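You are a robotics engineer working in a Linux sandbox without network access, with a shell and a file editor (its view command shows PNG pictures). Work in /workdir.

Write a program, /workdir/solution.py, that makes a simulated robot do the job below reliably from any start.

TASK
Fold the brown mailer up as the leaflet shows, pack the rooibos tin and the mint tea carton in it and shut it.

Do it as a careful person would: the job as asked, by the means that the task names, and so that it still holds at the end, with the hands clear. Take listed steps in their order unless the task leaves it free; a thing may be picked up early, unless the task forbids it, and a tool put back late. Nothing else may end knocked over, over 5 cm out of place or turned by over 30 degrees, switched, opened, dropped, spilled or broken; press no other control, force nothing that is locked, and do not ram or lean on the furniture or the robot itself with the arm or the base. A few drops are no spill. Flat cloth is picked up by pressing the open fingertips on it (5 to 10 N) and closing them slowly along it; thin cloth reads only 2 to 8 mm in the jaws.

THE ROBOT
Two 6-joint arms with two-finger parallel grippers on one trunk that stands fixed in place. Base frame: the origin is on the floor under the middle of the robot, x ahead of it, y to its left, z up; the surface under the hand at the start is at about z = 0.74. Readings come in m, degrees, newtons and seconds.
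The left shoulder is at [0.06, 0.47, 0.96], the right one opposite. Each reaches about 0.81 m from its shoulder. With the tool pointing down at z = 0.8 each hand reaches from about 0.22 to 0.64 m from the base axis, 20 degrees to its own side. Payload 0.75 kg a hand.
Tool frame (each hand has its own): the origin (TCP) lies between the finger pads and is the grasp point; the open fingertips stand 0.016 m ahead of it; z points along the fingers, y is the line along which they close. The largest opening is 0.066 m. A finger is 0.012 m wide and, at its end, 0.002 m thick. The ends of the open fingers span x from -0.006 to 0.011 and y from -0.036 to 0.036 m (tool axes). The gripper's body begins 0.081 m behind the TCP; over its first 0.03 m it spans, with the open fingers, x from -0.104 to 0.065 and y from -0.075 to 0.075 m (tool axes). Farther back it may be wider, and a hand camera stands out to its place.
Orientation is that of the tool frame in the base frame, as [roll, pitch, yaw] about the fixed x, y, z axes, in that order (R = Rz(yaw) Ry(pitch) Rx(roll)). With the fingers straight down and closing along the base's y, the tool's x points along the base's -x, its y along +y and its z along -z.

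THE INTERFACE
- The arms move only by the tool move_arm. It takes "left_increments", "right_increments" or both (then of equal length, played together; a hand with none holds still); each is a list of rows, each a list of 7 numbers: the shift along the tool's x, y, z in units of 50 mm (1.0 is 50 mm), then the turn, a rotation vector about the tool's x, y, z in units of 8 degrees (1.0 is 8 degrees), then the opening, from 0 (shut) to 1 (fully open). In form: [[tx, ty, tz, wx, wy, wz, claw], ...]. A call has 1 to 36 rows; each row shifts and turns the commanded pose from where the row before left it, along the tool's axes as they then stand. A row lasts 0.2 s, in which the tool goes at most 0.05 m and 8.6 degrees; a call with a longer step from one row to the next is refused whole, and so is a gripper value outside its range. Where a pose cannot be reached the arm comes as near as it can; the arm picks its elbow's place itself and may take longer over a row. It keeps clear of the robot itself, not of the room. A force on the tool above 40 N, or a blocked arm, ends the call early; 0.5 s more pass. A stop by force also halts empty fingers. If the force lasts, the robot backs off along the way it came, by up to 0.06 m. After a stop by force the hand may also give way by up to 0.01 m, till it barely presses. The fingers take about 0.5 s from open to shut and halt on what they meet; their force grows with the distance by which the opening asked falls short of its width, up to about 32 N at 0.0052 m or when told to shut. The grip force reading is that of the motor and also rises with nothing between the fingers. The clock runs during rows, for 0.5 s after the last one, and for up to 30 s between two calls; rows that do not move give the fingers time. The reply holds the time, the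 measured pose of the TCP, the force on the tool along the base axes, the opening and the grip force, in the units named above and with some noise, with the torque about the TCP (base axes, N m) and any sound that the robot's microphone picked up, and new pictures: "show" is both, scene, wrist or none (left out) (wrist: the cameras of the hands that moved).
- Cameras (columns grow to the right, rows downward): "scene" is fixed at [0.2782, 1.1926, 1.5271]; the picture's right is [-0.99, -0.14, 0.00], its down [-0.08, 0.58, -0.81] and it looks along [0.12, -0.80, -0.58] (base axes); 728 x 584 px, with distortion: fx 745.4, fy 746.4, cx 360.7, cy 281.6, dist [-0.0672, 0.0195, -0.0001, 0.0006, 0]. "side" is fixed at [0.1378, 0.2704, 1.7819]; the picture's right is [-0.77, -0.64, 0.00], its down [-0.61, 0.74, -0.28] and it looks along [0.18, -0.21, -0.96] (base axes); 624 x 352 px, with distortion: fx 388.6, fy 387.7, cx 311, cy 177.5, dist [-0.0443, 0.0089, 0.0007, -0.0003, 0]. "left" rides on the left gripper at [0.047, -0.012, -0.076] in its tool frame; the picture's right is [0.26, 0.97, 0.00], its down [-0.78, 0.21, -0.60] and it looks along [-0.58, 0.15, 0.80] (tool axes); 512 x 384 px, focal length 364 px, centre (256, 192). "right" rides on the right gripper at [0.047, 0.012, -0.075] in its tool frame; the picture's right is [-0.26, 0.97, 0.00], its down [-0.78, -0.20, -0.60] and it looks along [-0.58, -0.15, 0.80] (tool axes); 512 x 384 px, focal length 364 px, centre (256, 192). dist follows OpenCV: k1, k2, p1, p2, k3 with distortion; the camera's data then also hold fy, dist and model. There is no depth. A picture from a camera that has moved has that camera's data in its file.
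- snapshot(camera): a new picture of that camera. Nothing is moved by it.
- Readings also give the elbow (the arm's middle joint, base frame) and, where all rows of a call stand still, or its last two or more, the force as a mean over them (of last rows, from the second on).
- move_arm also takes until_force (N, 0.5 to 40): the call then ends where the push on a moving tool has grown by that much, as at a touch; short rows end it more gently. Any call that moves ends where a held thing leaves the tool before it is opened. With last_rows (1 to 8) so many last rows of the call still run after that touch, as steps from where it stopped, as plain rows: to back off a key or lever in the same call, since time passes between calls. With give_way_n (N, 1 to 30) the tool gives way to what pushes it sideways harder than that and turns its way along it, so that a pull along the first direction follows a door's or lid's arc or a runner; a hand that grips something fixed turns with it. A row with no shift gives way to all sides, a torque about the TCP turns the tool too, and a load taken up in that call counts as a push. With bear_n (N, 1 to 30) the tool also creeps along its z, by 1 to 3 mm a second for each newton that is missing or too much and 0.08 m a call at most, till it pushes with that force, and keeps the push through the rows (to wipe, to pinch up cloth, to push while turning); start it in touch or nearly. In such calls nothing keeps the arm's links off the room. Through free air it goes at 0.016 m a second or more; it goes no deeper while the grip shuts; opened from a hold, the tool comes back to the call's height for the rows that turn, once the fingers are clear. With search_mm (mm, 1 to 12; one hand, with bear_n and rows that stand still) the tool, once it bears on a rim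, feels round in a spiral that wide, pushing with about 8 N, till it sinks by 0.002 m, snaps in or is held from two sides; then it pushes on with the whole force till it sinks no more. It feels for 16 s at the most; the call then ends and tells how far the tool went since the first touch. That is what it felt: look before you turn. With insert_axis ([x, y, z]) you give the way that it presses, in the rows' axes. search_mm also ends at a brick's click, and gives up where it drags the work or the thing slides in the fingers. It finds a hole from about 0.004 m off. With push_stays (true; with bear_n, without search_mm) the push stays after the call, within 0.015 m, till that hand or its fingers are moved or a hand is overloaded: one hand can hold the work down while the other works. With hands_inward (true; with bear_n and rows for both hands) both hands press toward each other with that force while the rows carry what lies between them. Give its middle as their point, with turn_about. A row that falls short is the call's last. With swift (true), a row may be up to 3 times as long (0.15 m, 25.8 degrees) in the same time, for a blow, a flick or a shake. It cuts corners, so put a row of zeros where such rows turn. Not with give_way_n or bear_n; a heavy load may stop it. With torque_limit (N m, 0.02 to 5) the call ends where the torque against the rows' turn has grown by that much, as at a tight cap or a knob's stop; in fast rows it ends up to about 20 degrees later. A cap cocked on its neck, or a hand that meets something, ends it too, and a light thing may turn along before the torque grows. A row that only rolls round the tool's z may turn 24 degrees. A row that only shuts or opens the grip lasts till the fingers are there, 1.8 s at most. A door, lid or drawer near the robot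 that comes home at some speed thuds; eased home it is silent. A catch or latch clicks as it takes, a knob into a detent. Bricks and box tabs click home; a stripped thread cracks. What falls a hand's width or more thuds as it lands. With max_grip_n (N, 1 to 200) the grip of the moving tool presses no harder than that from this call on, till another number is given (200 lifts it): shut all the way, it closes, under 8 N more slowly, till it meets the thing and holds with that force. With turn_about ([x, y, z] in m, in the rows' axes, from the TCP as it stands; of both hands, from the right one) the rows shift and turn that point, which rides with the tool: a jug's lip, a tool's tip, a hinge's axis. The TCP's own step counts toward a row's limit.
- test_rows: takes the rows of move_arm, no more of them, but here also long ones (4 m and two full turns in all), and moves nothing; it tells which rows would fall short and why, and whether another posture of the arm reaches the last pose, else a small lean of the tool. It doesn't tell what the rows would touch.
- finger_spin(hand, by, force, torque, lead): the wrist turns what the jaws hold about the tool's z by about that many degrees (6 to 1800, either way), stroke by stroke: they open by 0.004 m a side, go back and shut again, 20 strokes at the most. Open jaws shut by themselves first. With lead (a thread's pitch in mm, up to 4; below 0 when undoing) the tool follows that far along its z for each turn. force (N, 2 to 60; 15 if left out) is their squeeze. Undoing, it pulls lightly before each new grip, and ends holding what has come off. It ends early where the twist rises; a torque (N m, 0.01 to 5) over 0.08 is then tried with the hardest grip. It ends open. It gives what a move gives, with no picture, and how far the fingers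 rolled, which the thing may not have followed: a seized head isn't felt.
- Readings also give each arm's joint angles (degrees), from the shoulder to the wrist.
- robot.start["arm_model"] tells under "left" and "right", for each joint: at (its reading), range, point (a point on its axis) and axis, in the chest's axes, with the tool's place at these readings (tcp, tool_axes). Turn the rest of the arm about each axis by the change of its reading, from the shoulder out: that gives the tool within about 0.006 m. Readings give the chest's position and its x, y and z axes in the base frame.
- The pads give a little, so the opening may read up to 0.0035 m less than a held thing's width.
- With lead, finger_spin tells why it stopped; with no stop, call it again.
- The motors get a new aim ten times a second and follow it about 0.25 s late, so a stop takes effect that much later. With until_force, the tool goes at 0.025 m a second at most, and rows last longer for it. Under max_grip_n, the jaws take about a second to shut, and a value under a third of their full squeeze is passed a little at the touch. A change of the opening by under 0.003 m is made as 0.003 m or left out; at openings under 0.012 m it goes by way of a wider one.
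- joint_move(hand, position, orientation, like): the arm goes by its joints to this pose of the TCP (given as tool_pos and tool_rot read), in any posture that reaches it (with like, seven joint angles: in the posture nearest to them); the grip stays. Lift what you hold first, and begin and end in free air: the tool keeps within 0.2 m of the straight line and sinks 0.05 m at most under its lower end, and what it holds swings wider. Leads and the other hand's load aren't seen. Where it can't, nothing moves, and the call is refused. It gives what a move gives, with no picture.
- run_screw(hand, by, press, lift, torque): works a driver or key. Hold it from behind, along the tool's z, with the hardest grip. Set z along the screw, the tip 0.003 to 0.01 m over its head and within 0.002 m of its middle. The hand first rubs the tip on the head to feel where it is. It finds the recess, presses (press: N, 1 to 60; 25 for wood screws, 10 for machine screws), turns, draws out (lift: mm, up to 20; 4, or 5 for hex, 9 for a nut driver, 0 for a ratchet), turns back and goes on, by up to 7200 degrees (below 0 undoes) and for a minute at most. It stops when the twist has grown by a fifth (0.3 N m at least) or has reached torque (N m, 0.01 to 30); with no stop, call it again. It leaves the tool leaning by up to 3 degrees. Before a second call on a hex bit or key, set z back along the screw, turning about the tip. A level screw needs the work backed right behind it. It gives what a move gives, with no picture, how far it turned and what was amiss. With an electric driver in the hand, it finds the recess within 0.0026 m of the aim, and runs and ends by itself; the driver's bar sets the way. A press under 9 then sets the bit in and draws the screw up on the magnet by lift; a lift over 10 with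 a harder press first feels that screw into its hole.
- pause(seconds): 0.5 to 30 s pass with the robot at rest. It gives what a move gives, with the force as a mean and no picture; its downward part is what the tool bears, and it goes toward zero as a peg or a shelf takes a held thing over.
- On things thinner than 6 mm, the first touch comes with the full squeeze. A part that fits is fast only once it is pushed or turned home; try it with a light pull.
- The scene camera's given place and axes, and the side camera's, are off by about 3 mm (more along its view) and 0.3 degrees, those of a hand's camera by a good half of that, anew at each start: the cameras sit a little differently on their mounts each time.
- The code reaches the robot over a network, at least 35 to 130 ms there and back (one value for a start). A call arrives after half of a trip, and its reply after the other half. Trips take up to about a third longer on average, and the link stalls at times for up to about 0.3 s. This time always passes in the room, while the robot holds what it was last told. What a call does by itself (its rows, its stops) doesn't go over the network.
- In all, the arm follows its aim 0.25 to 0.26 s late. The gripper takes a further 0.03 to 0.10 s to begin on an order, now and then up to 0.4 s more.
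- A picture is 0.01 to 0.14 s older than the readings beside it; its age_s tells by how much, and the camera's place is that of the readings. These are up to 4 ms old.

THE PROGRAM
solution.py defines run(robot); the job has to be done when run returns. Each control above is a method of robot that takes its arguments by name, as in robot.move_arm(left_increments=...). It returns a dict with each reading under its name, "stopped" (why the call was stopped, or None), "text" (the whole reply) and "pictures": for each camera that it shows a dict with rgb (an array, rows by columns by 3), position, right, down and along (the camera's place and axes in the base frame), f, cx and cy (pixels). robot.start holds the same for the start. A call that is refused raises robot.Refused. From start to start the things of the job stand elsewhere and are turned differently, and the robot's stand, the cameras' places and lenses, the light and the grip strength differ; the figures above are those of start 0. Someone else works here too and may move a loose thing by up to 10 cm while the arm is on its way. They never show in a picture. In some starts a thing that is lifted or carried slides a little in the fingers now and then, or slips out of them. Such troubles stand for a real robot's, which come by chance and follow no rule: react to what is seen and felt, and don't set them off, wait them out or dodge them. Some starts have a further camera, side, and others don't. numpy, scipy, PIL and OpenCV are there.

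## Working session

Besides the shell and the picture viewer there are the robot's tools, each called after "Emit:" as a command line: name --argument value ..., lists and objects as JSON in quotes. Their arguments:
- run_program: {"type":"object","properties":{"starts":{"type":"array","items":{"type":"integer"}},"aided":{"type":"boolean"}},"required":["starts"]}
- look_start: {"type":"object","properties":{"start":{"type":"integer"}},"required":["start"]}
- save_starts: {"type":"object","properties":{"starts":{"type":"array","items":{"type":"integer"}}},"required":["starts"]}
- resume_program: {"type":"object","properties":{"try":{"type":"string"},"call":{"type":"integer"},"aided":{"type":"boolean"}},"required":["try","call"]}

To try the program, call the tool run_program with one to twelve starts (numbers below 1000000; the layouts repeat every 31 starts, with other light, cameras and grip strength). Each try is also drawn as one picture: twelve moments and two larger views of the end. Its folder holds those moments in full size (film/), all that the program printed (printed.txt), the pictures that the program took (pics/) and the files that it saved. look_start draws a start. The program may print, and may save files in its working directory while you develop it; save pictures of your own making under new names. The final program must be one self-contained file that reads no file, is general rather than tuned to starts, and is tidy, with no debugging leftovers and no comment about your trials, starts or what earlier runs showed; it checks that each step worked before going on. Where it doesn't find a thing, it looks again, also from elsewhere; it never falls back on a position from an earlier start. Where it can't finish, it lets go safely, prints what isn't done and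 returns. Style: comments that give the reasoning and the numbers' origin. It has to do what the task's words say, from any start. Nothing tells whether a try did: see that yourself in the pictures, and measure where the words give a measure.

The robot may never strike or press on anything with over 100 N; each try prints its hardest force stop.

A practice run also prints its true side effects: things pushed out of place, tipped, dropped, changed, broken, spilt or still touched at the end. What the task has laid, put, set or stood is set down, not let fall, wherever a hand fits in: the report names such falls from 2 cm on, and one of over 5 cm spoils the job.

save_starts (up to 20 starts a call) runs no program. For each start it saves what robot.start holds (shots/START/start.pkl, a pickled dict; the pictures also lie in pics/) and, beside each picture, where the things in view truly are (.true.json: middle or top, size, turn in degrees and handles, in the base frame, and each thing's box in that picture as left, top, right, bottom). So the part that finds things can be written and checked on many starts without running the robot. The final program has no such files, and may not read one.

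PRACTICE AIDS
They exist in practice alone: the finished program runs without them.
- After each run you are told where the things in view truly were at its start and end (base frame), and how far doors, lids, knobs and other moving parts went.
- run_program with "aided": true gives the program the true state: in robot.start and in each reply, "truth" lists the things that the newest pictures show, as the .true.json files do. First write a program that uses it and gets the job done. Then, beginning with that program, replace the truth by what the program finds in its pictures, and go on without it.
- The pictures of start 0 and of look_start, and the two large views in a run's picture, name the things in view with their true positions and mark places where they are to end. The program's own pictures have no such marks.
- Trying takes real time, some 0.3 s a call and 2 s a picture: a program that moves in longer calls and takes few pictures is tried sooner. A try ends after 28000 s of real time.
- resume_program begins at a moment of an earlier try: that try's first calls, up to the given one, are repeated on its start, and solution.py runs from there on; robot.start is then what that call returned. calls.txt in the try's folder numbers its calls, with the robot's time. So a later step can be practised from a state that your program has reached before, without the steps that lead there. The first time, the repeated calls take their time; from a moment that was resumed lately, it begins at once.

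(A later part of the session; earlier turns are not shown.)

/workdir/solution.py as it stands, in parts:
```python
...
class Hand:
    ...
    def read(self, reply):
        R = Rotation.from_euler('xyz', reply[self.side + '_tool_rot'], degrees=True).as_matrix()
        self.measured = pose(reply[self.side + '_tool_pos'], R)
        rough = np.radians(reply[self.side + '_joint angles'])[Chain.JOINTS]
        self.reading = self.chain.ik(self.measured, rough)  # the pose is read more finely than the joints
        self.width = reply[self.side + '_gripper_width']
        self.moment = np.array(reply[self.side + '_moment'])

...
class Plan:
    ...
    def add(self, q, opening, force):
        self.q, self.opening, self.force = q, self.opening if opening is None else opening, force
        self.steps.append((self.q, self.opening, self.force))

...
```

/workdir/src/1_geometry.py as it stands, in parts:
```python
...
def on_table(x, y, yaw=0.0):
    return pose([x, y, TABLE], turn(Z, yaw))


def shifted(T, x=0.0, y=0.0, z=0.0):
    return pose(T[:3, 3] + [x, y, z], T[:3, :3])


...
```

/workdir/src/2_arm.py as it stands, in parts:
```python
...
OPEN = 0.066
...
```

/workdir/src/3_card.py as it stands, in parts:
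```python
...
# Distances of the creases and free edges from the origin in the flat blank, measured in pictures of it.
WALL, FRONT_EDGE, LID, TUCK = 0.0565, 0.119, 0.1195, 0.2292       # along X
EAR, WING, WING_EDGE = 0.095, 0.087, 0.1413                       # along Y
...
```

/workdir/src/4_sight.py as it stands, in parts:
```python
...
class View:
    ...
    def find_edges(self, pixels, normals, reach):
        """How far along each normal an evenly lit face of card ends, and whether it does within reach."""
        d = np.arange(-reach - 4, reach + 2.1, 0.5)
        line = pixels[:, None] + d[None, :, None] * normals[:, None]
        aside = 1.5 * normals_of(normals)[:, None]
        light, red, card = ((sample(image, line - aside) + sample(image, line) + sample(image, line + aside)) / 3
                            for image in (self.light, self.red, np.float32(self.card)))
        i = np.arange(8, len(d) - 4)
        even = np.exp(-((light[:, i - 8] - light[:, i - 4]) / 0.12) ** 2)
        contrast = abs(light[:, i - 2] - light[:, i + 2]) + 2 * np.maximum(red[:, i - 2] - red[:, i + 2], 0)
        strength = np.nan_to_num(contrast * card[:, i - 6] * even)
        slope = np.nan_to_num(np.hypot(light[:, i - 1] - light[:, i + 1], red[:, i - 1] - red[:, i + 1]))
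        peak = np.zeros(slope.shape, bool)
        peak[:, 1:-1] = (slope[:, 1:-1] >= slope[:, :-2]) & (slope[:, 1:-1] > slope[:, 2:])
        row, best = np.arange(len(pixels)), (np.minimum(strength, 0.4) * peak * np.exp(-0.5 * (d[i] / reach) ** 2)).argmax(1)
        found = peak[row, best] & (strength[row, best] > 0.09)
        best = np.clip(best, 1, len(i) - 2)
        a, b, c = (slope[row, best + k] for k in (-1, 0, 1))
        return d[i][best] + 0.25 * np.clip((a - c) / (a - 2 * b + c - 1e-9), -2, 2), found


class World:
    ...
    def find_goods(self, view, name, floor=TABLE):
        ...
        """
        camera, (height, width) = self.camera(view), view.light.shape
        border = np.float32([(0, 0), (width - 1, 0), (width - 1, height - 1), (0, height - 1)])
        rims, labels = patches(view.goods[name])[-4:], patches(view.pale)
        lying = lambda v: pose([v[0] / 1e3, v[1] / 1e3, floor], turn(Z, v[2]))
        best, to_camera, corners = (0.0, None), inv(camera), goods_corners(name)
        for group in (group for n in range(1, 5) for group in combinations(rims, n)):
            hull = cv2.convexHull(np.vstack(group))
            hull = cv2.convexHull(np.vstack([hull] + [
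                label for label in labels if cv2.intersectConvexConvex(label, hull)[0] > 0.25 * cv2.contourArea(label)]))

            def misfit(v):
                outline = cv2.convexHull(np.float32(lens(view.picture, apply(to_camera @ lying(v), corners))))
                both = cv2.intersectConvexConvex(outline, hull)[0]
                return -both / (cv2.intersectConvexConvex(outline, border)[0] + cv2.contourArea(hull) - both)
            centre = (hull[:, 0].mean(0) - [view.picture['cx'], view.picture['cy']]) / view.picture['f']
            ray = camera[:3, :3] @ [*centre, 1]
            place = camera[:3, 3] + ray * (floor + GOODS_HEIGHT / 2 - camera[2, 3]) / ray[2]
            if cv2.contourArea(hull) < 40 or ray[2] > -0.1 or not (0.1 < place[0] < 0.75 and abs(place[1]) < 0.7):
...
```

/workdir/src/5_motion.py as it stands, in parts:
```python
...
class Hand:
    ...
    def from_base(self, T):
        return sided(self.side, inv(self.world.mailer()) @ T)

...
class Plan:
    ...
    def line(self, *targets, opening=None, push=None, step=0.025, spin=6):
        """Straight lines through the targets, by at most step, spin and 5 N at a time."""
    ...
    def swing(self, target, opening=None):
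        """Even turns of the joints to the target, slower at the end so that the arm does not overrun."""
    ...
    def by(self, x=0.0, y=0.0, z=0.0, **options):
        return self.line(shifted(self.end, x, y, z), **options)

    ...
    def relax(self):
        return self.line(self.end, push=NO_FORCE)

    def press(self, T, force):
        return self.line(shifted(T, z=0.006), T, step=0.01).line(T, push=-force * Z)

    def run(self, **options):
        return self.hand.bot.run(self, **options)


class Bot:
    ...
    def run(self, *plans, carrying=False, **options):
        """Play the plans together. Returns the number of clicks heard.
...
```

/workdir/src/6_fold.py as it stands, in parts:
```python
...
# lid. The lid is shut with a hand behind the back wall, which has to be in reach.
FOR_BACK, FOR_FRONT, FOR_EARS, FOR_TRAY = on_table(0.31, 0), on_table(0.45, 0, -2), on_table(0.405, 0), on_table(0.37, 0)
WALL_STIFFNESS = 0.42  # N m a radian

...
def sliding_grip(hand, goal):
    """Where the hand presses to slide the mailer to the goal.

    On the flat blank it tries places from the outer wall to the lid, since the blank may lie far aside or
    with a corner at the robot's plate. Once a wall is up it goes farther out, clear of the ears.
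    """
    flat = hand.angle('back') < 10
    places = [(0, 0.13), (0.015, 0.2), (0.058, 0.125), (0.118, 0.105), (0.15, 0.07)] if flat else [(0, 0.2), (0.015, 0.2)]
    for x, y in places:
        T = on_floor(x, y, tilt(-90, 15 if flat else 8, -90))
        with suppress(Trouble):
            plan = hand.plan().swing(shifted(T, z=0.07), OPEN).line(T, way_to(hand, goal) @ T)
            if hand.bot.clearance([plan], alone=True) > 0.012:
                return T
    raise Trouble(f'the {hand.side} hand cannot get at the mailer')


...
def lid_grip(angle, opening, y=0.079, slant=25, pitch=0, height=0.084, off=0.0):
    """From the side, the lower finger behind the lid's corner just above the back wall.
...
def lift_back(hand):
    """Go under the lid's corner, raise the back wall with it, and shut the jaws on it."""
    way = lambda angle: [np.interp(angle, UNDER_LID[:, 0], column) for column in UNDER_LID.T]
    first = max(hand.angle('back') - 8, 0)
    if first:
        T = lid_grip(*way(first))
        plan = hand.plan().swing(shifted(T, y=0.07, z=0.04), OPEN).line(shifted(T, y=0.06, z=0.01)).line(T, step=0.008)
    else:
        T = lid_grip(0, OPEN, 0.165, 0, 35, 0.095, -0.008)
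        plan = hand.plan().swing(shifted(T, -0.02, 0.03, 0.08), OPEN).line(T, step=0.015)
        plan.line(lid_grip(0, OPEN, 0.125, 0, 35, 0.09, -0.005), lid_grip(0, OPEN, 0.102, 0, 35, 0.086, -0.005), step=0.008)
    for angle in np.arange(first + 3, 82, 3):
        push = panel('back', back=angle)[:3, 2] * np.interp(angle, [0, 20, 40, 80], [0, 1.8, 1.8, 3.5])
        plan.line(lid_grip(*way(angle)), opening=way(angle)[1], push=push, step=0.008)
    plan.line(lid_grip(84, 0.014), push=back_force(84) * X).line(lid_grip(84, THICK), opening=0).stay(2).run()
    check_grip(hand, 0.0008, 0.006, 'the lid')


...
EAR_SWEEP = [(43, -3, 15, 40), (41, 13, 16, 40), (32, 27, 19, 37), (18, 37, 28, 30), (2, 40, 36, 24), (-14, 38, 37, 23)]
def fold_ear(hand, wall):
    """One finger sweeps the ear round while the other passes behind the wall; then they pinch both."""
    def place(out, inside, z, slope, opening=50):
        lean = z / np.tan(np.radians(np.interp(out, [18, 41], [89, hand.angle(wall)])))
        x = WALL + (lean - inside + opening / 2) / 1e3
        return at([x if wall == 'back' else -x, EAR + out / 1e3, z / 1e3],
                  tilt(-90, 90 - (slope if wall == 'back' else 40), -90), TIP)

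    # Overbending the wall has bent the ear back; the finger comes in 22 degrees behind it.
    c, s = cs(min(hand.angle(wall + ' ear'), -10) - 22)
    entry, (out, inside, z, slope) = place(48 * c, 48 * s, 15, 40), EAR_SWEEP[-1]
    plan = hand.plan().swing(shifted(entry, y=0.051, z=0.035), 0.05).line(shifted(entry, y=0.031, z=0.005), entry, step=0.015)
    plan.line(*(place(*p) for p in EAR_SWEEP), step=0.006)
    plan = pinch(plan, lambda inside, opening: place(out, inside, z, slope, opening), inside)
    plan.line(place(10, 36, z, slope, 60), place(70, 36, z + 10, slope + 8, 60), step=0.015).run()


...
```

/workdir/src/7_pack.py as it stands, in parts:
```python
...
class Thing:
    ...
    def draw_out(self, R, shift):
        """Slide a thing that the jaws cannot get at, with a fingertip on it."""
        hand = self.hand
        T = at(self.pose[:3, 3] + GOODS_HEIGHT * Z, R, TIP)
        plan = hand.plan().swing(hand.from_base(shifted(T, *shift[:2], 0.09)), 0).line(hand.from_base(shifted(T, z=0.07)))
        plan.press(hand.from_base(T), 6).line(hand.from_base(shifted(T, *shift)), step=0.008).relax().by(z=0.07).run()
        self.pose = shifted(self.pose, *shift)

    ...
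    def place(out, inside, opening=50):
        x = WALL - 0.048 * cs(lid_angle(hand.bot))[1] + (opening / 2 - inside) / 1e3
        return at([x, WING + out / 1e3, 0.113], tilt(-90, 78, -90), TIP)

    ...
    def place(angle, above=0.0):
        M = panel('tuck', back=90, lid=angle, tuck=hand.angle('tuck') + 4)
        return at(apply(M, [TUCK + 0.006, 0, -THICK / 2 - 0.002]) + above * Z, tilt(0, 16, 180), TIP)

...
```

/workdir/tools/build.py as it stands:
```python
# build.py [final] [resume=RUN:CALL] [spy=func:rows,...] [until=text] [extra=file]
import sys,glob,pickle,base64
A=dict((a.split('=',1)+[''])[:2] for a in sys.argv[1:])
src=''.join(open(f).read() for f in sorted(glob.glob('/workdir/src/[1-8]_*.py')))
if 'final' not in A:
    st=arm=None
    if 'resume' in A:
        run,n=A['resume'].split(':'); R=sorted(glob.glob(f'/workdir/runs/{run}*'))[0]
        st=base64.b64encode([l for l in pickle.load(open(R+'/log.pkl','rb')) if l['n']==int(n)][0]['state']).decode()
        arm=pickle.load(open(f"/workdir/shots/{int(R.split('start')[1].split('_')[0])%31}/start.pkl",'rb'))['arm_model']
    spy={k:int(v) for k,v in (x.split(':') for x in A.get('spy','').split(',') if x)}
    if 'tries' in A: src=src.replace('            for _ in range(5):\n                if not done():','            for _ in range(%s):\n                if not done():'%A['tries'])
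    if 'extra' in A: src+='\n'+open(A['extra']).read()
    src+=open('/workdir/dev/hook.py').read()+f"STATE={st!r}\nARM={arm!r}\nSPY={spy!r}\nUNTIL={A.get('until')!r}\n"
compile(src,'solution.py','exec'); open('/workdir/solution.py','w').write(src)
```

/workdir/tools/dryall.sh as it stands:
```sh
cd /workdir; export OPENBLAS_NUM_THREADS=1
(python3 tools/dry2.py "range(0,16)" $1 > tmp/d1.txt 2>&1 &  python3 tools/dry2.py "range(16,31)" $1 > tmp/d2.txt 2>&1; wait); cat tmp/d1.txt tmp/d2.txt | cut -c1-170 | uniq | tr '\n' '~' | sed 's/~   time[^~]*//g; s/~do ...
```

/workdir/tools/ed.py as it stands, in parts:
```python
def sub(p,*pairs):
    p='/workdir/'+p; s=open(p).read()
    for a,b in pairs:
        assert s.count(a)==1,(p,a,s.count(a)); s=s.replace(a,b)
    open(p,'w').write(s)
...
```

```bash
cd /workdir; python3 tools/build.py final; awk 'length>120{print FILENAME": "FNR": "length}' src/*.py; python3 -m pyflakes solution.py 2>&1 | head; python3 - <<'E'
import ast,re
s=open('/workdir/solution.py').read()
t=ast.parse(s)
names=set()
for n in ast.walk(t):
    if isinstance(n,(ast.FunctionDef,ast.ClassDef)): names.add(n.name)
for n in t.body:
    if isinstance(n,ast.Assign):
        for x in ast.walk(n):
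            if isinstance(x,ast.Name) and isinstance(x.ctx,ast.Store): names.add(x.id)
for nm in sorted(names):
    if len(re.findall(r'\b'+nm+r'\b',s))<2: print('unused',nm)
E
cat dev/hook.py; cat tools/t.sh
```

```text
src/4_sight.py: 119: 125
src/4_sight.py: 414: 121
src/6_fold.py: 14: 121
src/6_fold.py: 60: 122
src/6_fold.py: 185: 124
src/6_fold.py: 312: 126
src/7_pack.py: 83: 122
python3.13: No module named pyflakes
unused FRONT_EDGE


# ===== development hook =====
import sys, pickle, inspect, traceback, time, base64, zlib
DEV=dict(n=0,log=[],last={},what='')
_TRUE={'front wall':'front','back wall':'back','lid':'lid','lid flap':'tuck','tuck flap':'tuck'}
for _s in SIDES: _TRUE.update({f'{_s} front ear':_s+' front ear',f'{_s} back ear':_s+' back ear',f'{_s} lid wing':_s+' wing',f'{_s} outer wall':_s+' outer',f'{_s} wall top':_s+' top',f'{_s} inner wall':_s+' inner'})
def _short(h): return h.replace('left ','L').replace('right ','R').replace('ront ','').replace('ack ','')
def _tag(): return [f.function for f in inspect.stack(0)[2:9] if f.function not in ('run','_run','attempt','<lambda>','<module>','<genexpr>','<listcomp>','call','_call','_one','snap','_attempt','_look') and not f.function.startswith('_')][:2]
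def _truth(r):
    T={t['name']:t for t in r.get('truth',[])}; m=T.get('brown mailer')
    return (None if m is None else (m['centre'][0]*1e3,m['centre'][1]*1e3,m['yaw']+90,m['tilt'])),{_TRUE[k[13:]]:t['now'] for k,t in T.items() if k[13:] in _TRUE and 'now' in t},T
def _changes(r):
    m,A,T=_truth(r); out=''; L=DEV['last']
    for n in GOODS:
        if n in T:
            p=(T[n]['centre'][0]*1e3,T[n]['centre'][1]*1e3,T[n]['centre'][2]*1e3-749,T[n]['yaw'])
            if n not in L or max(abs(np.subtract(p,L[n])))>3: out+=f' {n[:4]}(%.0f %.0f %.0f %.0f)'%p; L[n]=p
    if m and ('m' not in L or max(abs(np.subtract(m,L['m'])))>1.6): out+=' box(%.0f %.0f %.0f)'%m[:3]+(f' TILT{m[3]:.0f}' if m[3]>1 else ''); L['m']=m
    for h,a in A.items():
        if abs(a-L.get(h,0))>2: out+=f' {_short(h)}={a:.0f}'; L[h]=a
    return out
_call0=Bot.call
def _one(s,control,tag,kw):
    r=_call0(s,control,**kw); DEV['n']+=1
    if control!='snapshot':
        for h in s.hands: h.read(r)
    lean=dict(r); lean['pictures']={k:{a:b for a,b in p.items() if a!='rgb'} for k,p in r.get('pictures',{}).items()}
    DEV['log'].append(dict(n=DEV['n'],tag=tag,r=lean,control=control,x=s.world.x.copy(),kw={k:v for k,v in kw.items() if 'incr' not in k})); return r
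def _call(s,control,**kw):
    tag='<'.join(_tag()); rows={k:v for k,v in kw.items() if 'incr' in k}; spy=[k for f,k in SPY.items() if f in tag]
    n=len(next(iter(rows.values()))) if rows else 1; k=spy[0] if spy and rows else 36; heard=''
    for i in range(0,n,k):
        r=_one(s,control,tag,{**kw,**{a:v[i:i+k] for a,v in rows.items()},**({'show':'both'} if spy and rows else {})}); heard+=r.get('heard','')+' '; line=''
        for h in s.hands:
            if h.side+'_increments' in rows:
                e=h.now[:3,3]-h.from_base(h.true_pose(h.q))[:3,3]; line+=f' {h.side[0]} '+' '.join('%.0f'%v for v in h.now[:3,3]*1e3)+(' e '+' '.join('%.0f'%v for v in e*1e3) if .003<abs(e).max() and n<36 and i+k>=n else '')+f' w{h.width*1e3:.1f}'
            F=r.get(h.side+'_contact_force',[0])
            if np.linalg.norm(F)>(22 if spy else 29): line+=f' {h.side[0].upper()}F(%.0f %.0f %.0f)'%tuple(F)
        odd={a:v for a,v in r.items() if not a.startswith(('left_','right_','chest')) and a not in ('clock','text','pictures','truth','stopped','taken','stops so far') and 'allow a turn' not in a}
        c=_changes(r)
        if line or c or odd: print(f"#{DEV['n']} {tag}{line}"+(' |'+c if c else '')+(f' ODD {odd}'[:230] if odd else ''))
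        if r.get('stopped'):
            if i: r['stopped']=re.sub(r'row (\d+)',lambda m:f'row {int(m.group(1))+i}',r['stopped'])
            break
    r['heard']=heard; return r
Bot.call=_call
_wlook=World.look
def _look(s,views,hinges=(),rounds=8,guesses=()):
    before=(s.x.copy(),s.P.copy()); t=time.process_time(); ok=_wlook(s,views,hinges,rounds,guesses); m,A={},{}
    for l in DEV['log'][-len(views):]: a,b,_=_truth(l['r']); m=a or m; A.update(b)
    p=s.x[s.MAILER]*[1e3,1e3,57.3]
    if ok and 'survey' in _tag() and s.mismatch(views,s.x)<.03 and len(DEV['log'])<21: pass
    else: print(f"  look {'ok' if ok else 'FAILED'} {'+'.join(v.name[:2] for v in views)} mis {s.mismatch(views,s.x):.2f} {time.process_time()-t:.0f}s box(%.0f %.0f %.0f)"%tuple(p)+(' err(%.0f %.0f %.0f)'%tuple(p-m[:3]) if m else ''),*[f'{_short(h)}={s.angle(h):.0f}'+(f'/{A[h]:.0f}' if h in A else '') for h in HINGES if h in hinges or abs(s.angle(h)-A.get(h,s.angle(h)))>5])
    if DEV['log']: DEV['log'][-1].setdefault('looks',[]).append(dict(clear=np.packbits(s.clear),before=before,after=s.x.copy(),hinges=list(hinges),rounds=rounds,guesses=guesses,ok=ok,views=[(v.name,v.q,v.width,v.n) for v in views],tints=dict(DEV['bot'].tints)))
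    return ok
World.look=_look
_view0=Bot.view
def _view(s,name,picture): v=_view0(s,name,picture); v.n=DEV['n']; return v
Bot.view=_view
_HAND=('commanded','q','force','way','opening')
def _state(b): return dict(n=DEV['n'],what=DEV['what'],x=b.world.x.copy(),P=b.world.P.copy(),maps=(b.world.bare,b.world.clear),bot={k:v for k,v in b.__dict__.items() if k not in ('robot','world','hands','left','right','views','things')},hands=[{k:getattr(h,k) for k in _HAND} for h in b.hands],things=[{k:(v.side if k=='hand' and v else v) for k,v in t.__dict__.items() if k!='bot'} for t in b.things])
_attempt0=attempt
def attempt(bot,step,expected):
    print(f"== {DEV['what']} from #{DEV['n']} t={max([l['r'].get('clock',0) for l in DEV['log'][-6:]]+[0]):.0f}")
    if DEV['log']: DEV['log'][-1]['state']=zlib.compress(pickle.dumps(_state(bot)))
    _attempt0(bot,step,expected); sys.stdout.flush()
_stages0=stages
def stages(bot):
    DEV['bot']=bot; skip=None
    if STATE:
        S=pickle.loads(zlib.decompress(base64.b64decode(STATE))); DEV['n']=S['n']; skip=S['what']; bot.world.x,bot.world.P=S['x'],S['P']; bot.__dict__.update(S['bot']); bot.world.bare,bot.world.clear=S.get('maps') or (S['bot']['bare'],S['bot']['clear'])
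        for h,d in zip(bot.hands,S['hands']): h.__dict__.update(d)
        for t,d in zip(bot.things,S['things']): t.__dict__.update(d); t.hand=d['hand'] and bot.hands[SIDES.index(d['hand'])]
    for stage in _stages0(bot):
        if skip and stage[0]!=skip: continue
        skip=None; DEV['what']=stage[0]
        if UNTIL and UNTIL in stage[0]:
            if DEV['log']: DEV['log'][-1]['state']=zlib.compress(pickle.dumps(_state(bot)))
            print(f"== stop before {stage[0]} at #{DEV['n']}"); return
        yield stage
_run0=run
def run(robot):
    old=sys.stdout; sys.stdout=open('out.txt','w'); t=time.time()
    if STATE: robot.start.setdefault('arm_model',ARM); robot.start.setdefault('pictures',{})
    try: _run0(robot)
    except Exception as e: print('EXC',repr(e)[:200],[f'{f.name}:{f.lineno}' for f in traceback.extract_tb(e.__traceback__)][1:8])
    finally:
        print('real',time.strftime('%H:%M:%S',time.gmtime(t)),round(time.time()-t)); pickle.dump(DEV['log'],open('log.pkl','wb')); sys.stdout.close(); sys.stdout=old
# t.sh RUNPREFIX : troubles only, with their stage
for R in /workdir/runs/$1*; do echo "## $(basename $R)"; awk '/^==/{s=$0; if(s ~ /from/){split(s,a," from"); if(a[1]==p) print "   again: " s; p=a[1]}} /^trouble|done|EXC|ODD|FAILED/{print "   [" substr(s,4,40) "] " $0}' $R/out.txt | cut -c1-${2:-190}; done
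```

```bash
cd /workdir; cat tools/ed.py; python3 - <<'E'
import sys; sys.path.insert(0,'tools')
from ed import *
sub('src/3_card.py',("WALL, FRONT_EDGE, LID, TUCK = 0.0565, 0.119, 0.1195, 0.2292       # along X","WALL, LID, TUCK = 0.0565, 0.1195, 0.2292                          # along X"))
sub('src/4_sight.py',("""        row, best = np.arange(len(pixels)), (np.minimum(strength, 0.4) * peak * np.exp(-0.5 * (d[i] / reach) ** 2)).argmax(1)
""","""        row = np.arange(len(pixels))
        best = (np.minimum(strength, 0.4) * peak * np.exp(-0.5 * (d[i] / reach) ** 2)).argmax(1)
"""),("""            hull = cv2.convexHull(np.vstack([hull] + [
                label for label in labels if cv2.intersectConvexConvex(label, hull)[0] > 0.25 * cv2.contourArea(label)]))
""","""            enclosed = [part for part in labels if cv2.intersectConvexConvex(part, hull)[0] > cv2.contourArea(part) / 4]
            hull = cv2.convexHull(np.vstack([hull, *enclosed]))
"""))
sub('src/6_fold.py',("FOR_BACK, FOR_FRONT, FOR_EARS, FOR_TRAY = on_table(0.31, 0), on_table(0.45, 0, -2), on_table(0.405, 0), on_table(0.37, 0)\n","FOR_BACK, FOR_FRONT = on_table(0.31, 0), on_table(0.45, 0, -2)\nFOR_EARS, FOR_TRAY = on_table(0.405, 0), on_table(0.37, 0)\n"),
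("""    places = [(0, 0.13), (0.015, 0.2), (0.058, 0.125), (0.118, 0.105), (0.15, 0.07)] if flat else [(0, 0.2), (0.015, 0.2)]
    for x, y in places:
""","""    places = [(0, 0.13), (0.015, 0.2), (0.058, 0.125), (0.118, 0.105), (0.15, 0.07)]
    for x, y in places if flat else [(0, 0.2), (0.015, 0.2)]:
"""),
("""        plan.line(lid_grip(0, OPEN, 0.125, 0, 35, 0.09, -0.005), lid_grip(0, OPEN, 0.102, 0, 35, 0.086, -0.005), step=0.008)
""","""        for y, height in ((0.125, 0.09), (0.102, 0.086)):
            plan.line(lid_grip(0, OPEN, y, 0, 35, height, -0.005), step=0.008)
"""),
("""    plan = hand.plan().swing(shifted(entry, y=0.051, z=0.035), 0.05).line(shifted(entry, y=0.031, z=0.005), entry, step=0.015)
    plan.line(*(place(*p) for p in EAR_SWEEP), step=0.006)
""","""    plan = hand.plan().swing(shifted(entry, y=0.051, z=0.035), 0.05)
    plan.line(shifted(entry, y=0.031, z=0.005), entry, step=0.015).line(*(place(*p) for p in EAR_SWEEP), step=0.006)
"""))
sub('src/7_pack.py',("""        plan = hand.plan().swing(hand.from_base(shifted(T, *shift[:2], 0.09)), 0).line(hand.from_base(shifted(T, z=0.07)))
        plan.press(hand.from_base(T), 6).line(hand.from_base(shifted(T, *shift)), step=0.008).relax().by(z=0.07).run()
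""","""        on, off = hand.from_base(T), hand.from_base(shifted(T, *shift))
        plan = hand.plan().swing(shifted(off, z=0.09), 0).line(shifted(on, z=0.07))
        plan.press(on, 6).line(off, step=0.008).relax().by(z=0.07).run()
"""))
E
awk 'length>120{print FILENAME": "FNR": "length}' src/*.py; cp -r src keep/src_093; python3 tools/build.py; sh tools/dryall.sh r 2>&1 | tail -8 | cut -c1-200
```

```text
def sub(p,*pairs):
    p='/workdir/'+p; s=open(p).read()
    for a,b in pairs:
        assert s.count(a)==1,(p,a,s.count(a)); s=s.replace(a,b)
    open(p,'w').write(s)
def cut(p,first,upto,new):
    p='/workdir/'+p; s=open(p).read(); assert s.count(first)==1,(first,s.count(first)); a=s.index(first); b=s.index(upto,a+1) if upto else len(s)
    open(p,'w').write(s[:a]+new+s[b:])
plate 30 table 46 j5     roll_side:416/side_wall:468 r 52 q 62 35 102 -61 34 -65 |q5| 5 jump 16 room 18 clr 5 card 1000 OK
start 27 tin -> [0.265 0.32 ] 180 mint -> [ 0.475 -0.32 ] 0
plate 18 table 46 j5     roll_side:416/side_wall:468 r 52 q 64 35 105 -59 39 -64 |q5| 10 jump 18 room 16 clr 5 card 1000 OK
start 28 tin -> [0.38 0.4 ] 180 mint -> [ 0.48 -0.32] -180 OK
start 29 tin -> [0.3 0.4] 180 mint -> [ 0.26  -0.285] -180
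plate 30 table 46 j5     roll_side:416/side_wall:468 r 52 q 60 36 102 -64 33 -68 |q5| 5 jump 16 room 15 clr 5 card 1000 OK
start 30 tin -> [0.54 0.3 ] 0
plate 18 table 46 j5     roll_side:416/side_wall:468 r 52 q 61 36 104 -64 42 -62 |q5| 12 jump 18 room 19 clr 5 card 1000 OK
```

Emit:
run_program --starts '[124,125,126,127,128,129,130,131,132,133,134,135]' --aided true

```text
start 124: the program ran to its end; ended at 859 s after 328 calls; force stops 0; side effects: none; picture: runs/093_start124/film.png
truly, at the start (base frame, m): brown mailer middle [0.282, 0.124, 0.741], turned -98.0 degrees; rooibos tin middle [0.331, 0.43, 0.749], turned 171.0 degrees; brown mailer inside top [0.286, 0.123, 0.743], turned -98.0 degrees; mint tea carton middle [0.333, -0.242, 0.749], turned -3.0 degrees; brown mailer right outer wall middle [0.264, -0.005, 0.741], turned to -0.0 degrees (shut 90.0, open 0.0); brown mailer right wall top middle [0.259, -0.04, 0.741], turned to 0.0 degrees (shut 90.0, open 0.0); brown mailer right back ear middle [0.351, -0.007, 0.741], turned to 0.0 degrees (shut 90.0, open 0.0); brown mailer right inner wall middle [0.255, -0.074, 0.741], turned to 0.0 degrees (shut 90.0, open 0.0); brown mailer right front ear middle [0.18, 0.017, 0.741], turned to -0.0 degrees (shut 90.0, open 0.0); brown mailer back wall middle [0.37, 0.111, 0.741], turned to -0.0 degrees (shut 90.0, open 0.0); brown mailer right lid wing middle [0.44, -0.01, 0.741], turned to 0.0 degrees (shut 90.0, open 0.0); brown mailer front wall middle [0.195, 0.136, 0.741], turned to 0.0 degrees (shut 90.0, open 0.0); brown mailer left inner wall middle [0.31, 0.321, 0.741], turned to 0.0 degrees (shut 90.0, open 0.0); brown mailer left back ear middle [0.385, 0.23,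 0.741], turned to 0.0 degrees (shut 90.0, open 0.0); brown mailer left wall top middle [0.305, 0.287, 0.741], turned to 0.0 degrees (shut 90.0, open 0.0); brown mailer left lid wing middle [0.471, 0.208, 0.741], turned to 0.0 degrees (shut 90.0, open 0.0)
truly, at the end (base frame, m): brown mailer middle [0.378, 0.0, 0.741], turned -88.0 degrees; rooibos tin middle [0.331, 0.43, 0.749], turned 171.0 degrees; brown mailer inside top [0.382, 0.0, 0.743], turned -88.0 degrees; mint tea carton middle [0.263, -0.285, 0.749], turned 0.0 degrees; brown mailer left inner wall middle [0.371, 0.199, 0.742], turned to -0.0 degrees (shut 90.0, open 0.0); brown mailer left lid wing middle [0.433, 0.112, 0.86], turned to 2.5 degrees (shut 90.0, open 0.0); brown mailer left wall top middle [0.372, 0.164, 0.742], turned to -0.1 degrees (shut 90.0, open 0.0); brown mailer right lid wing middle [0.441, -0.109, 0.86], turned to -0.1 degrees (shut 90.0, open 0.0); brown mailer right wall top middle [0.381, -0.096, 0.805], turned to 79.4 degrees (shut 90.0, open 0.0); brown mailer right outer wall middle [0.381, -0.099, 0.773], turned to 89.6 degrees (shut 90.0, open 0.0); brown mailer left outer wall middle [0.373, 0.13, 0.742], turned to 0.1 degrees (shut 90.0, open 0.0); brown mailer right front ear middle [0.348, -0.096, 0.772], turned to 89.5 degrees (shut 90.0, open 0.0); brown mailer right inner wall middle [0.38, -0.092, 0.775], turned to 99.8 degrees (shut 90.0, open 0.0); brown mailer right back ear middle [0.413, -0.094, 0.772], turned to 89.5 degrees (shut 90.0, open 0.0); brown mailer left back ear middle [0.407, 0.098, 0.772], turned to 83.2 degrees (shut 90.0, open 0.0); brown mailer left front ear middle [0.342, 0.091, 0.772], turned to 94.7 degrees (shut 90.0, open 0.0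)
truly, parts that move: brown mailer right outer wall turns from 90 (shut) to 0 (open) degrees: -0 at the start, -0 to 91.4 on the way, 89.6 at the end; brown mailer right wall top turns from 90 (shut) to 0 (open) degrees: 0 at the start, -1.5 to 89.4 on the way, 79.4 at the end; brown mailer right back ear turns from 90 (shut) to 0 (open) degrees: 0 at the start, -12.9 to 165.8 on the way, 89.5 at the end; brown mailer right inner wall turns from 90 (shut) to 0 (open) degrees: 0 at the start, -0.1 to 108.9 on the way, 99.8 at the end; brown mailer right front ear turns from 90 (shut) to 0 (open) degrees: -0 at the start, -32.7 to 164.8 on the way, 89.5 at the end; brown mailer back wall turns from 90 (shut) to 0 (open) degrees: -0 at the start, -0.1 to 146.9 on the way, 88.5 at the end; brown mailer right lid wing turns from 90 (shut) to 0 (open) degrees: 0 at the start, -0.2 to 0.3 on the way, -0.1 at the end; brown mailer front wall turns from 90 (shut) to 0 (open) degrees: 0 at the start, 0 to 148.1 on the way, 88.6 at the end

start 125: the program ran to its end; ended at 876 s after 336 calls; force stops 0; side effects: none; picture: runs/093_start125/film.png
truly, at the start (base frame, m): brown mailer middle [0.319, -0.058, 0.741], turned -105.0 degrees; rooibos tin middle [0.275, 0.24, 0.749], turned 85.0 degrees; brown mailer inside top [0.323, -0.059, 0.743], turned -105.0 degrees; mint tea carton middle [0.474, -0.326, 0.749], turned 26.0 degrees; brown mailer right back ear middle [0.372, -0.196, 0.741], turned to 0.0 degrees (shut 90.0, open 0.0); brown mailer right wall top middle [0.277, -0.218, 0.741], turned to 0.0 degrees (shut 90.0, open 0.0); brown mailer right outer wall middle [0.286, -0.184, 0.741], turned to -0.0 degrees (shut 90.0,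 open 0.0); brown mailer right inner wall middle [0.269, -0.251, 0.741], turned to 0.0 degrees (shut 90.0, open 0.0); brown mailer right lid wing middle [0.46, -0.209, 0.741], turned to 0.0 degrees (shut 90.0, open 0.0); brown mailer back wall middle [0.404, -0.081, 0.741], turned to -0.0 degrees (shut 90.0, open 0.0); brown mailer left front ear middle [0.265, 0.08, 0.741], turned to -0.0 degrees (shut 90.0, open 0.0); brown mailer left outer wall middle [0.352, 0.068, 0.741], turned to -0.0 degrees (shut 90.0, open 0.0); brown mailer right front ear middle [0.205, -0.153, 0.741], turned to -0.0 degrees (shut 90.0, open 0.0); brown mailer left wall top middle [0.36, 0.101, 0.741], turned to 0.0 degrees (shut 90.0, open 0.0); brown mailer lid middle [0.488, -0.102, 0.741], turned to -0.0 degrees (shut 90.0, open 0.0); brown mailer front wall middle [0.234, -0.036, 0.741], turned to 0.0 degrees (shut 90.0, open 0.0)
truly, at the end (base frame, m): brown mailer middle [0.387, -0.003, 0.741], turned -93.0 degrees; rooibos tin middle [0.396, 0.03, 0.752], turned 177.0 degrees; brown mailer inside top [0.391, -0.004, 0.743], turned -93.0 degrees; mint tea carton middle [0.391, -0.04, 0.752], turned 178.0 degrees; brown mailer right wall top middle [0.382, -0.098, 0.805], turned to 80.8 degrees (shut 90.0, open 0.0); brown mailer left wall top middle [0.391, 0.092, 0.805], turned to 82.7 degrees (shut 90.0, open 0.0); brown mailer right outer wall middle [0.382, -0.102, 0.773], turned to 89.6 degrees (shut 90.0, open 0.0); brown mailer left outer wall middle [0.391, 0.095, 0.773], turned to 89.6 degrees (shut 90.0, open 0.0); brown mailer left front ear middle [0.359, 0.093, 0.772], turned to 89.5 degrees (shut 90.0, open 0.0); brown mailer right back ear middle [0.413, -0.1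, 0.771], turned to 89.5 degrees (shut 90.0, open 0.0); brown mailer right inner wall middle [0.383, -0.095, 0.775], turned to 98.4 degrees (shut 90.0, open 0.0); brown mailer left inner wall middle [0.391, 0.088, 0.774], turned to 96.6 degrees (shut 90.0, open 0.0); brown mailer right front ear middle [0.351, -0.097, 0.772], turned to 89.5 degrees (shut 90.0, open 0.0); brown mailer right lid wing middle [0.384, -0.087, 0.779], turned to 98.6 degrees (shut 90.0, open 0.0); brown mailer left back ear middle [0.422, 0.09, 0.771], turned to 89.5 degrees (shut 90.0, open 0.0); brown mailer left lid wing middle [0.392, 0.08, 0.779], turned to 98.1 degrees (shut 90.0, open 0.0)
truly, parts that move: brown mailer right back ear turns from 90 (shut) to 0 (open) degrees: 0 at the start, -13.1 to 172 on the way, 89.5 at the end; brown mailer right wall top turns from 90 (shut) to 0 (open) degrees: 0 at the start, -1.6 to 92.3 on the way, 80.8 at the end; brown mailer right outer wall turns from 90 (shut) to 0 (open) degrees: -0 at the start, -0.1 to 90.8 on the way, 89.6 at the end; brown mailer right inner wall turns from 90 (shut) to 0 (open) degrees: 0 at the start, -0.1 to 111.5 on the way, 98.4 at the end; brown mailer right lid wing turns from 90 (shut) to 0 (open) degrees: 0 at the start, 0 to 172 on the way, 98.6 at the end; brown mailer back wall turns from 90 (shut) to 0 (open) degrees: -0 at the start, -0.1 to 147.1 on the way, 90.9 at the end; brown mailer left front ear turns from 90 (shut) to 0 (open) degrees: -0 at the start, -34.1 to 172 on the way, 89.5 at the end; brown mailer left outer wall turns from 90 (shut) to 0 (open) degrees: -0 at the start, -0.1 to 90.6 on the way, 89.6 at the end

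start 126: the program ran to its end; ended at 881 s after 324 calls; force stops 0; side effects: none; picture: runs/093_start126/film.png
truly, at the start (base frame, m): brown mailer middle [0.322, -0.033, 0.741], turned -61.0 degrees; rooibos tin middle [0.361, 0.34, 0.749], turned 55.0 degrees; brown mailer inside top [0.325, -0.031, 0.743], turned -61.0 degrees; mint tea carton middle [0.502, -0.291, 0.749], turned 86.0 degrees; brown mailer left back ear middle [0.339, 0.114, 0.741], turned to 0.0 degrees (shut 90.0, open 0.0); brown mailer left lid wing middle [0.421, 0.149, 0.741], turned to 0.0 degrees (shut 90.0, open 0.0); brown mailer left outer wall middle [0.258, 0.081, 0.741], turned to -0.0 degrees (shut 90.0, open 0.0); brown mailer left wall top middle [0.241, 0.111, 0.741], turned to 0.0 degrees (shut 90.0, open 0.0); brown mailer right wall top middle [0.402, -0.177, 0.741], turned to 0.0 degrees (shut 90.0, open 0.0); brown mailer left inner wall middle [0.225, 0.141, 0.741], turned to 0.0 degrees (shut 90.0, open 0.0); brown mailer right inner wall middle [0.419, -0.207, 0.741], turned to 0.0 degrees (shut 90.0, open 0.0); brown mailer right outer wall middle [0.385, -0.146, 0.741], turned to -0.0 degrees (shut 90.0, open 0.0); brown mailer right front ear middle [0.305, -0.18, 0.741], turned to -0.0 degrees (shut 90.0, open 0.0); brown mailer back wall middle [0.399, 0.01, 0.741], turned to -0.0 degrees (shut 90.0, open 0.0); brown mailer right back ear middle [0.456, -0.095, 0.741], turned to 0.0 degrees (shut 90.0, open 0.0); brown mailer lid middle [0.474, 0.052, 0.741], turned to -0.0 degrees (shut 90.0, open 0.0)
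truly, at the end (base frame, m): brown mailer middle [0.372, -0.013, 0.741], turned -91.0 degrees; rooibos tin middle [0.37, 0.025, 0.752], turned -1.0 degrees; brown mailer inside top [0.376, -0.013, 0.743], turned -91.0 degrees; mint tea carton middle [0.375, -0.048, 0.752], turned -1.0 degrees; brown mailer right wall top middle [0.37, -0.109, 0.805], turned to 81.0 degrees (shut 90.0, open 0.0); brown mailer right outer wall middle [0.37, -0.112, 0.773], turned to 89.6 degrees (shut 90.0, open 0.0); brown mailer left wall top middle [0.375, 0.082, 0.805], turned to 81.9 degrees (shut 90.0, open 0.0); brown mailer right back ear middle [0.401, -0.109, 0.771], turned to 89.5 degrees (shut 90.0, open 0.0); brown mailer right inner wall middle [0.37, -0.105, 0.775], turned to 98.2 degrees (shut 90.0, open 0.0); brown mailer right front ear middle [0.338, -0.108, 0.772], turned to 89.5 degrees (shut 90.0, open 0.0); brown mailer right lid wing middle [0.371, -0.097, 0.779], turned to 98.0 degrees (shut 90.0, open 0.0); brown mailer left outer wall middle [0.375, 0.085, 0.773], turned to 89.6 degrees (shut 90.0, open 0.0); brown mailer left inner wall middle [0.374, 0.078, 0.774], turned to 97.4 degrees (shut 90.0, open 0.0); brown mailer left front ear middle [0.343, 0.082, 0.772], turned to 89.5 degrees (shut 90.0, open 0.0); brown mailer left back ear middle [0.405, 0.081, 0.771], turned to 89.5 degrees (shut 90.0, open 0.0); brown mailer left lid wing middle [0.375, 0.07, 0.779], turned to 97.9 degrees (shut 90.0, open 0.0)
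truly, parts that move: brown mailer left back ear turns from 90 (shut) to 0 (open) degrees: 0 at the start, -27.8 to 172 on the way, 89.5 at the end; brown mailer left lid wing turns from 90 (shut) to 0 (open) degrees: 0 at the start, -17.5 to 172 on the way, 97.9 at the end; brown mailer left outer wall turns from 90 (shut) to 0 (open) degrees: -0 at the start, -0 to 90.6 on the way, 89.6 at the end; brown mailer left wall top turns from 90 (shut) to 0 (open) degrees: 0 at the start, -0.1 to 98.7 on the way, 81.9 at the end; brown mailer right wall top turns from 90 (shut) to 0 (open) degrees: 0 at the start, -1.7 to 95.9 on the way, 81 at the end; brown mailer left inner wall turns from 90 (shut) to 0 (open) degrees: 0 at the start, 0 to 106.7 on the way, 97.4 at the end; brown mailer right inner wall turns from 90 (shut) to 0 (open) degrees: 0 at the start, 0 to 109 on the way, 98.2 at the end; brown mailer right outer wall turns from 90 (shut) to 0 (open) degrees: -0 at the start, -0.1 to 90.9 on the way, 89.6 at the end

start 127: the program ran to its end; ended at 860 s after 320 calls; force stops 0; side effects: none; picture: runs/093_start127/film.png
truly, at the start (base frame, m): brown mailer middle [0.276, -0.098, 0.741], turned -118.0 degrees; rooibos tin middle [0.405, 0.172, 0.749], turned -31.0 degrees; brown mailer inside top [0.28, -0.1, 0.743], turned -118.0 degrees; mint tea carton middle [0.392, -0.418, 0.749], turned 130.0 degrees; brown mailer right lid wing middle [0.377, -0.278, 0.741], turned to 0.0 degrees (shut 90.0, open 0.0); brown mailer left wall top middle [0.355, 0.047, 0.741], turned to 0.0 degrees (shut 90.0, open 0.0); brown mailer left outer wall middle [0.338, 0.016, 0.741], turned to -0.0 degrees (shut 90.0, open 0.0);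 brown mailer right back ear middle [0.295, -0.245, 0.741], turned to 0.0 degrees (shut 90.0, open 0.0); brown mailer left inner wall middle [0.371, 0.077, 0.741], turned to 0.0 degrees (shut 90.0, open 0.0); brown mailer left back ear middle [0.409, -0.034, 0.741], turned to 0.0 degrees (shut 90.0, open 0.0); brown mailer left front ear middle [0.257, 0.049, 0.741], turned to -0.0 degrees (shut 90.0, open 0.0); brown mailer right inner wall middle [0.181, -0.273, 0.741], turned to 0.0 degrees (shut 90.0, open 0.0); brown mailer right wall top middle [0.198, -0.243, 0.741], turned to 0.0 degrees (shut 90.0, open 0.0); brown mailer right outer wall middle [0.214, -0.212, 0.741], turned to -0.0 degrees (shut 90.0, open 0.0); brown mailer lid middle [0.43, -0.181, 0.741], turned to -0.0 degrees (shut 90.0, open 0.0); brown mailer back wall middle [0.354, -0.14, 0.741], turned to -0.0 degrees (shut 90.0, open 0.0)
truly, at the end (base frame, m): brown mailer middle [0.369, -0.009, 0.741], turned -92.0 degrees; rooibos tin middle [0.374, 0.027, 0.752], turned 178.0 degrees; brown mailer inside top [0.373, -0.009, 0.743], turned -92.0 degrees; mint tea carton middle [0.373, -0.051, 0.752], turned 180.0 degrees; brown mailer right wall top middle [0.366, -0.104, 0.805], turned to 80.3 degrees (shut 90.0, open 0.0); brown mailer left wall top middle [0.372, 0.086, 0.805], turned to 81.6 degrees (shut 90.0, open 0.0); brown mailer right outer wall middle [0.366, -0.108, 0.773], turned to 89.6 degrees (shut 90.0, open 0.0); brown mailer right back ear middle [0.397, -0.105, 0.771], turned to 89.5 degrees (shut 90.0, open 0.0); brown mailer right inner wall middle [0.366, -0.101, 0.775], turned to 99.0 degrees (shut 90.0, open 0.0); brown mailer left outer wall middle [0.372, 0.089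, 0.773], turned to 89.6 degrees (shut 90.0, open 0.0); brown mailer right lid wing middle [0.367, -0.093, 0.779], turned to 98.5 degrees (shut 90.0, open 0.0); brown mailer left front ear middle [0.341, 0.087, 0.772], turned to 89.5 degrees (shut 90.0, open 0.0); brown mailer left inner wall middle [0.372, 0.082, 0.775], turned to 97.7 degrees (shut 90.0, open 0.0); brown mailer left back ear middle [0.403, 0.085, 0.771], turned to 89.5 degrees (shut 90.0, open 0.0); brown mailer left lid wing middle [0.373, 0.075, 0.779], turned to 96.6 degrees (shut 90.0, open 0.0); brown mailer lid middle [0.37, -0.009, 0.802], turned to 91.5 degrees (shut 90.0, open 0.0)
truly, parts that move: brown mailer right lid wing turns from 90 (shut) to 0 (open) degrees: 0 at the start, -0.5 to 172 on the way, 98.5 at the end; brown mailer left wall top turns from 90 (shut) to 0 (open) degrees: 0 at the start, -1.1 to 98.7 on the way, 81.6 at the end; brown mailer left outer wall turns from 90 (shut) to 0 (open) degrees: -0 at the start, -0 to 90.6 on the way, 89.6 at the end; brown mailer right back ear turns from 90 (shut) to 0 (open) degrees: 0 at the start, -12.9 to 172 on the way, 89.5 at the end; brown mailer left inner wall turns from 90 (shut) to 0 (open) degrees: 0 at the start, -0.1 to 105.7 on the way, 97.7 at the end; brown mailer left back ear turns from 90 (shut) to 0 (open) degrees: 0 at the start, -25.5 to 172 on the way, 89.5 at the end; brown mailer left front ear turns from 90 (shut) to 0 (open) degrees: -0 at the start, -31.8 to 172 on the way, 89.5 at the end; brown mailer right inner wall turns from 90 (shut) to 0 (open) degrees: 0 at the start, -0.1 to 113.2 on the way, 99 at the end

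start 128: the program ran to its end; ended at 946 s after 353 calls; force stops 1, the hardest at 40 N; side effects: none; picture: runs/093_start128/film.png
truly, at the start (base frame, m): brown mailer middle [0.312, -0.03, 0.741], turned -113.0 degrees; rooibos tin middle [0.482, 0.321, 0.749], turned -158.0 degrees; brown mailer inside top [0.316, -0.032, 0.743], turned -113.0 degrees; mint tea carton middle [0.253, -0.307, 0.749], turned -173.0 degrees; brown mailer right back ear middle [0.344, -0.174, 0.741], turned to 0.0 degrees (shut 90.0, open 0.0); brown mailer right lid wing middle [0.429, -0.2, 0.741], turned to 0.0 degrees (shut 90.0, open 0.0); brown mailer left outer wall middle [0.364, 0.089, 0.741], turned to -0.0 degrees (shut 90.0, open 0.0); brown mailer left wall top middle [0.377, 0.121, 0.741], turned to 0.0 degrees (shut 90.0, open 0.0); brown mailer left front ear middle [0.28, 0.114, 0.741], turned to -0.0 degrees (shut 90.0, open 0.0); brown mailer left inner wall middle [0.391, 0.153, 0.741], turned to 0.0 degrees (shut 90.0, open 0.0); brown mailer right outer wall middle [0.261, -0.149, 0.741], turned to -0.0 degrees (shut 90.0, open 0.0); brown mailer right wall top middle [0.247, -0.181, 0.741], turned to 0.0 degrees (shut 90.0, open 0.0); brown mailer back wall middle [0.393, -0.065, 0.741], turned to -0.0 degrees (shut 90.0, open 0.0); brown mailer left back ear middle [0.439, 0.046, 0.741], turned to 0.0 degrees (shut 90.0, open 0.0); brown mailer lid middle [0.473, -0.099, 0.741], turned to -0.0 degrees (shut 90.0, open 0.0); brown mailer right inner wall middle [0.234, -0.213, 0.741], turned to 0.0 degrees (shut 90.0, open 0.0)
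truly, at the end (base frame, m): brown mailer middle [0.384, -0.005, 0.741], turned -94.0 degrees; rooibos tin middle [0.392, 0.033, 0.752], turned 177.0 degrees; mint tea carton middle [0.387, -0.045, 0.752], turned -3.0 degrees; brown mailer right wall top middle [0.377, -0.1, 0.805], turned to 80.5 degrees (shut 90.0, open 0.0); brown mailer left wall top middle [0.39, 0.09, 0.805], turned to 89.8 degrees (shut 90.0, open 0.0); brown mailer right outer wall middle [0.377, -0.103, 0.773], turned to 89.6 degrees (shut 90.0, open 0.0); brown mailer right inner wall middle [0.378, -0.096, 0.775], turned to 98.8 degrees (shut 90.0, open 0.0); brown mailer left outer wall middle [0.39, 0.093, 0.773], turned to 89.6 degrees (shut 90.0, open 0.0); brown mailer right lid wing middle [0.379, -0.088, 0.779], turned to 98.5 degrees (shut 90.0, open 0.0); brown mailer left inner wall middle [0.389, 0.086, 0.774], turned to 89.5 degrees (shut 90.0, open 0.0); brown mailer left lid wing middle [0.39, 0.079, 0.779], turned to 96.7 degrees (shut 90.0, open 0.0); brown mailer lid middle [0.384, -0.005, 0.802], turned to 91.5 degrees (shut 90.0, open 0.0); brown mailer back wall middle [0.439, -0.009, 0.773], turned to 90.9 degrees (shut 90.0, open 0.0); brown mailer tuck flap middle [0.33, -0.002, 0.772], turned to 88.1 degrees (shut 90.0, open 0.0); brown mailer front wall middle [0.327, -0.001, 0.773], turned to 89.4 degrees (shut 90.0, open 0.0); thick post middle [0.305, -0.548, 0.808], turned -90.0 degrees
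truly, parts that move: brown mailer right back ear turns from 90 (shut) to 0 (open) degrees: 0 at the start, -14.2 to 172 on the way, 89.5 at the end; brown mailer right lid wing turns from 90 (shut) to 0 (open) degrees: 0 at the start, -0.3 to 172 on the way, 98.5 at the end; brown mailer left outer wall turns from 90 (shut) to 0 (open) degrees: -0 at the start, -0 to 90.6 on the way, 89.6 at the end; brown mailer left wall top turns from 90 (shut) to 0 (open) degrees: 0 at the start, -0.2 to 98.5 on the way, 89.8 at the end; brown mailer left front ear turns from 90 (shut) to 0 (open) degrees: -0 at the start, -35.5 to 172 on the way, 89.5 at the end; brown mailer left inner wall turns from 90 (shut) to 0 (open) degrees: 0 at the start, -0.1 to 106.7 on the way, 89.5 at the end; brown mailer right outer wall turns from 90 (shut) to 0 (open) degrees: -0 at the start, -0.1 to 91 on the way, 89.6 at the end; brown mailer right wall top turns from 90 (shut) to 0 (open) degrees: 0 at the start, -1.1 to 85.6 on the way, 80.5 at the end

start 129: the program ran to its end; ended at 870 s after 324 calls; force stops 0; side effects: none; picture: runs/093_start129/film.png
truly, at the start (base frame, m): brown mailer middle [0.319, -0.059, 0.741], turned -86.0 degrees; rooibos tin middle [0.387, 0.291, 0.749], turned 49.0 degrees; brown mailer inside top [0.323, -0.059, 0.743], turned -86.0 degrees; mint tea carton middle [0.462, -0.34, 0.749], turned 59.0 degrees; brown mailer left wall top middle [0.307, 0.105, 0.741], turned to 0.0 degrees (shut 90.0, open 0.0); brown mailer left outer wall middle [0.31, 0.07, 0.741], turned to -0.0 degrees (shut 90.0, open 0.0); brown mailer left back ear middle [0.397, 0.066, 0.741], turned to 0.0 degrees (shut 90.0, open 0.0);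 brown mailer left inner wall middle [0.305, 0.139, 0.741], turned to 0.0 degrees (shut 90.0, open 0.0); brown mailer left front ear middle [0.224, 0.054, 0.741], turned to -0.0 degrees (shut 90.0, open 0.0); brown mailer left lid wing middle [0.485, 0.063, 0.741], turned to 0.0 degrees (shut 90.0, open 0.0); brown mailer back wall middle [0.407, -0.053, 0.741], turned to -0.0 degrees (shut 90.0, open 0.0); brown mailer front wall middle [0.231, -0.065, 0.741], turned to 0.0 degrees (shut 90.0, open 0.0); brown mailer lid middle [0.493, -0.047, 0.741], turned to -0.0 degrees (shut 90.0, open 0.0); brown mailer right outer wall middle [0.327, -0.189, 0.741], turned to -0.0 degrees (shut 90.0, open 0.0); brown mailer right wall top middle [0.33, -0.224, 0.741], turned to 0.0 degrees (shut 90.0, open 0.0); brown mailer right front ear middle [0.24, -0.185, 0.741], turned to -0.0 degrees (shut 90.0, open 0.0)
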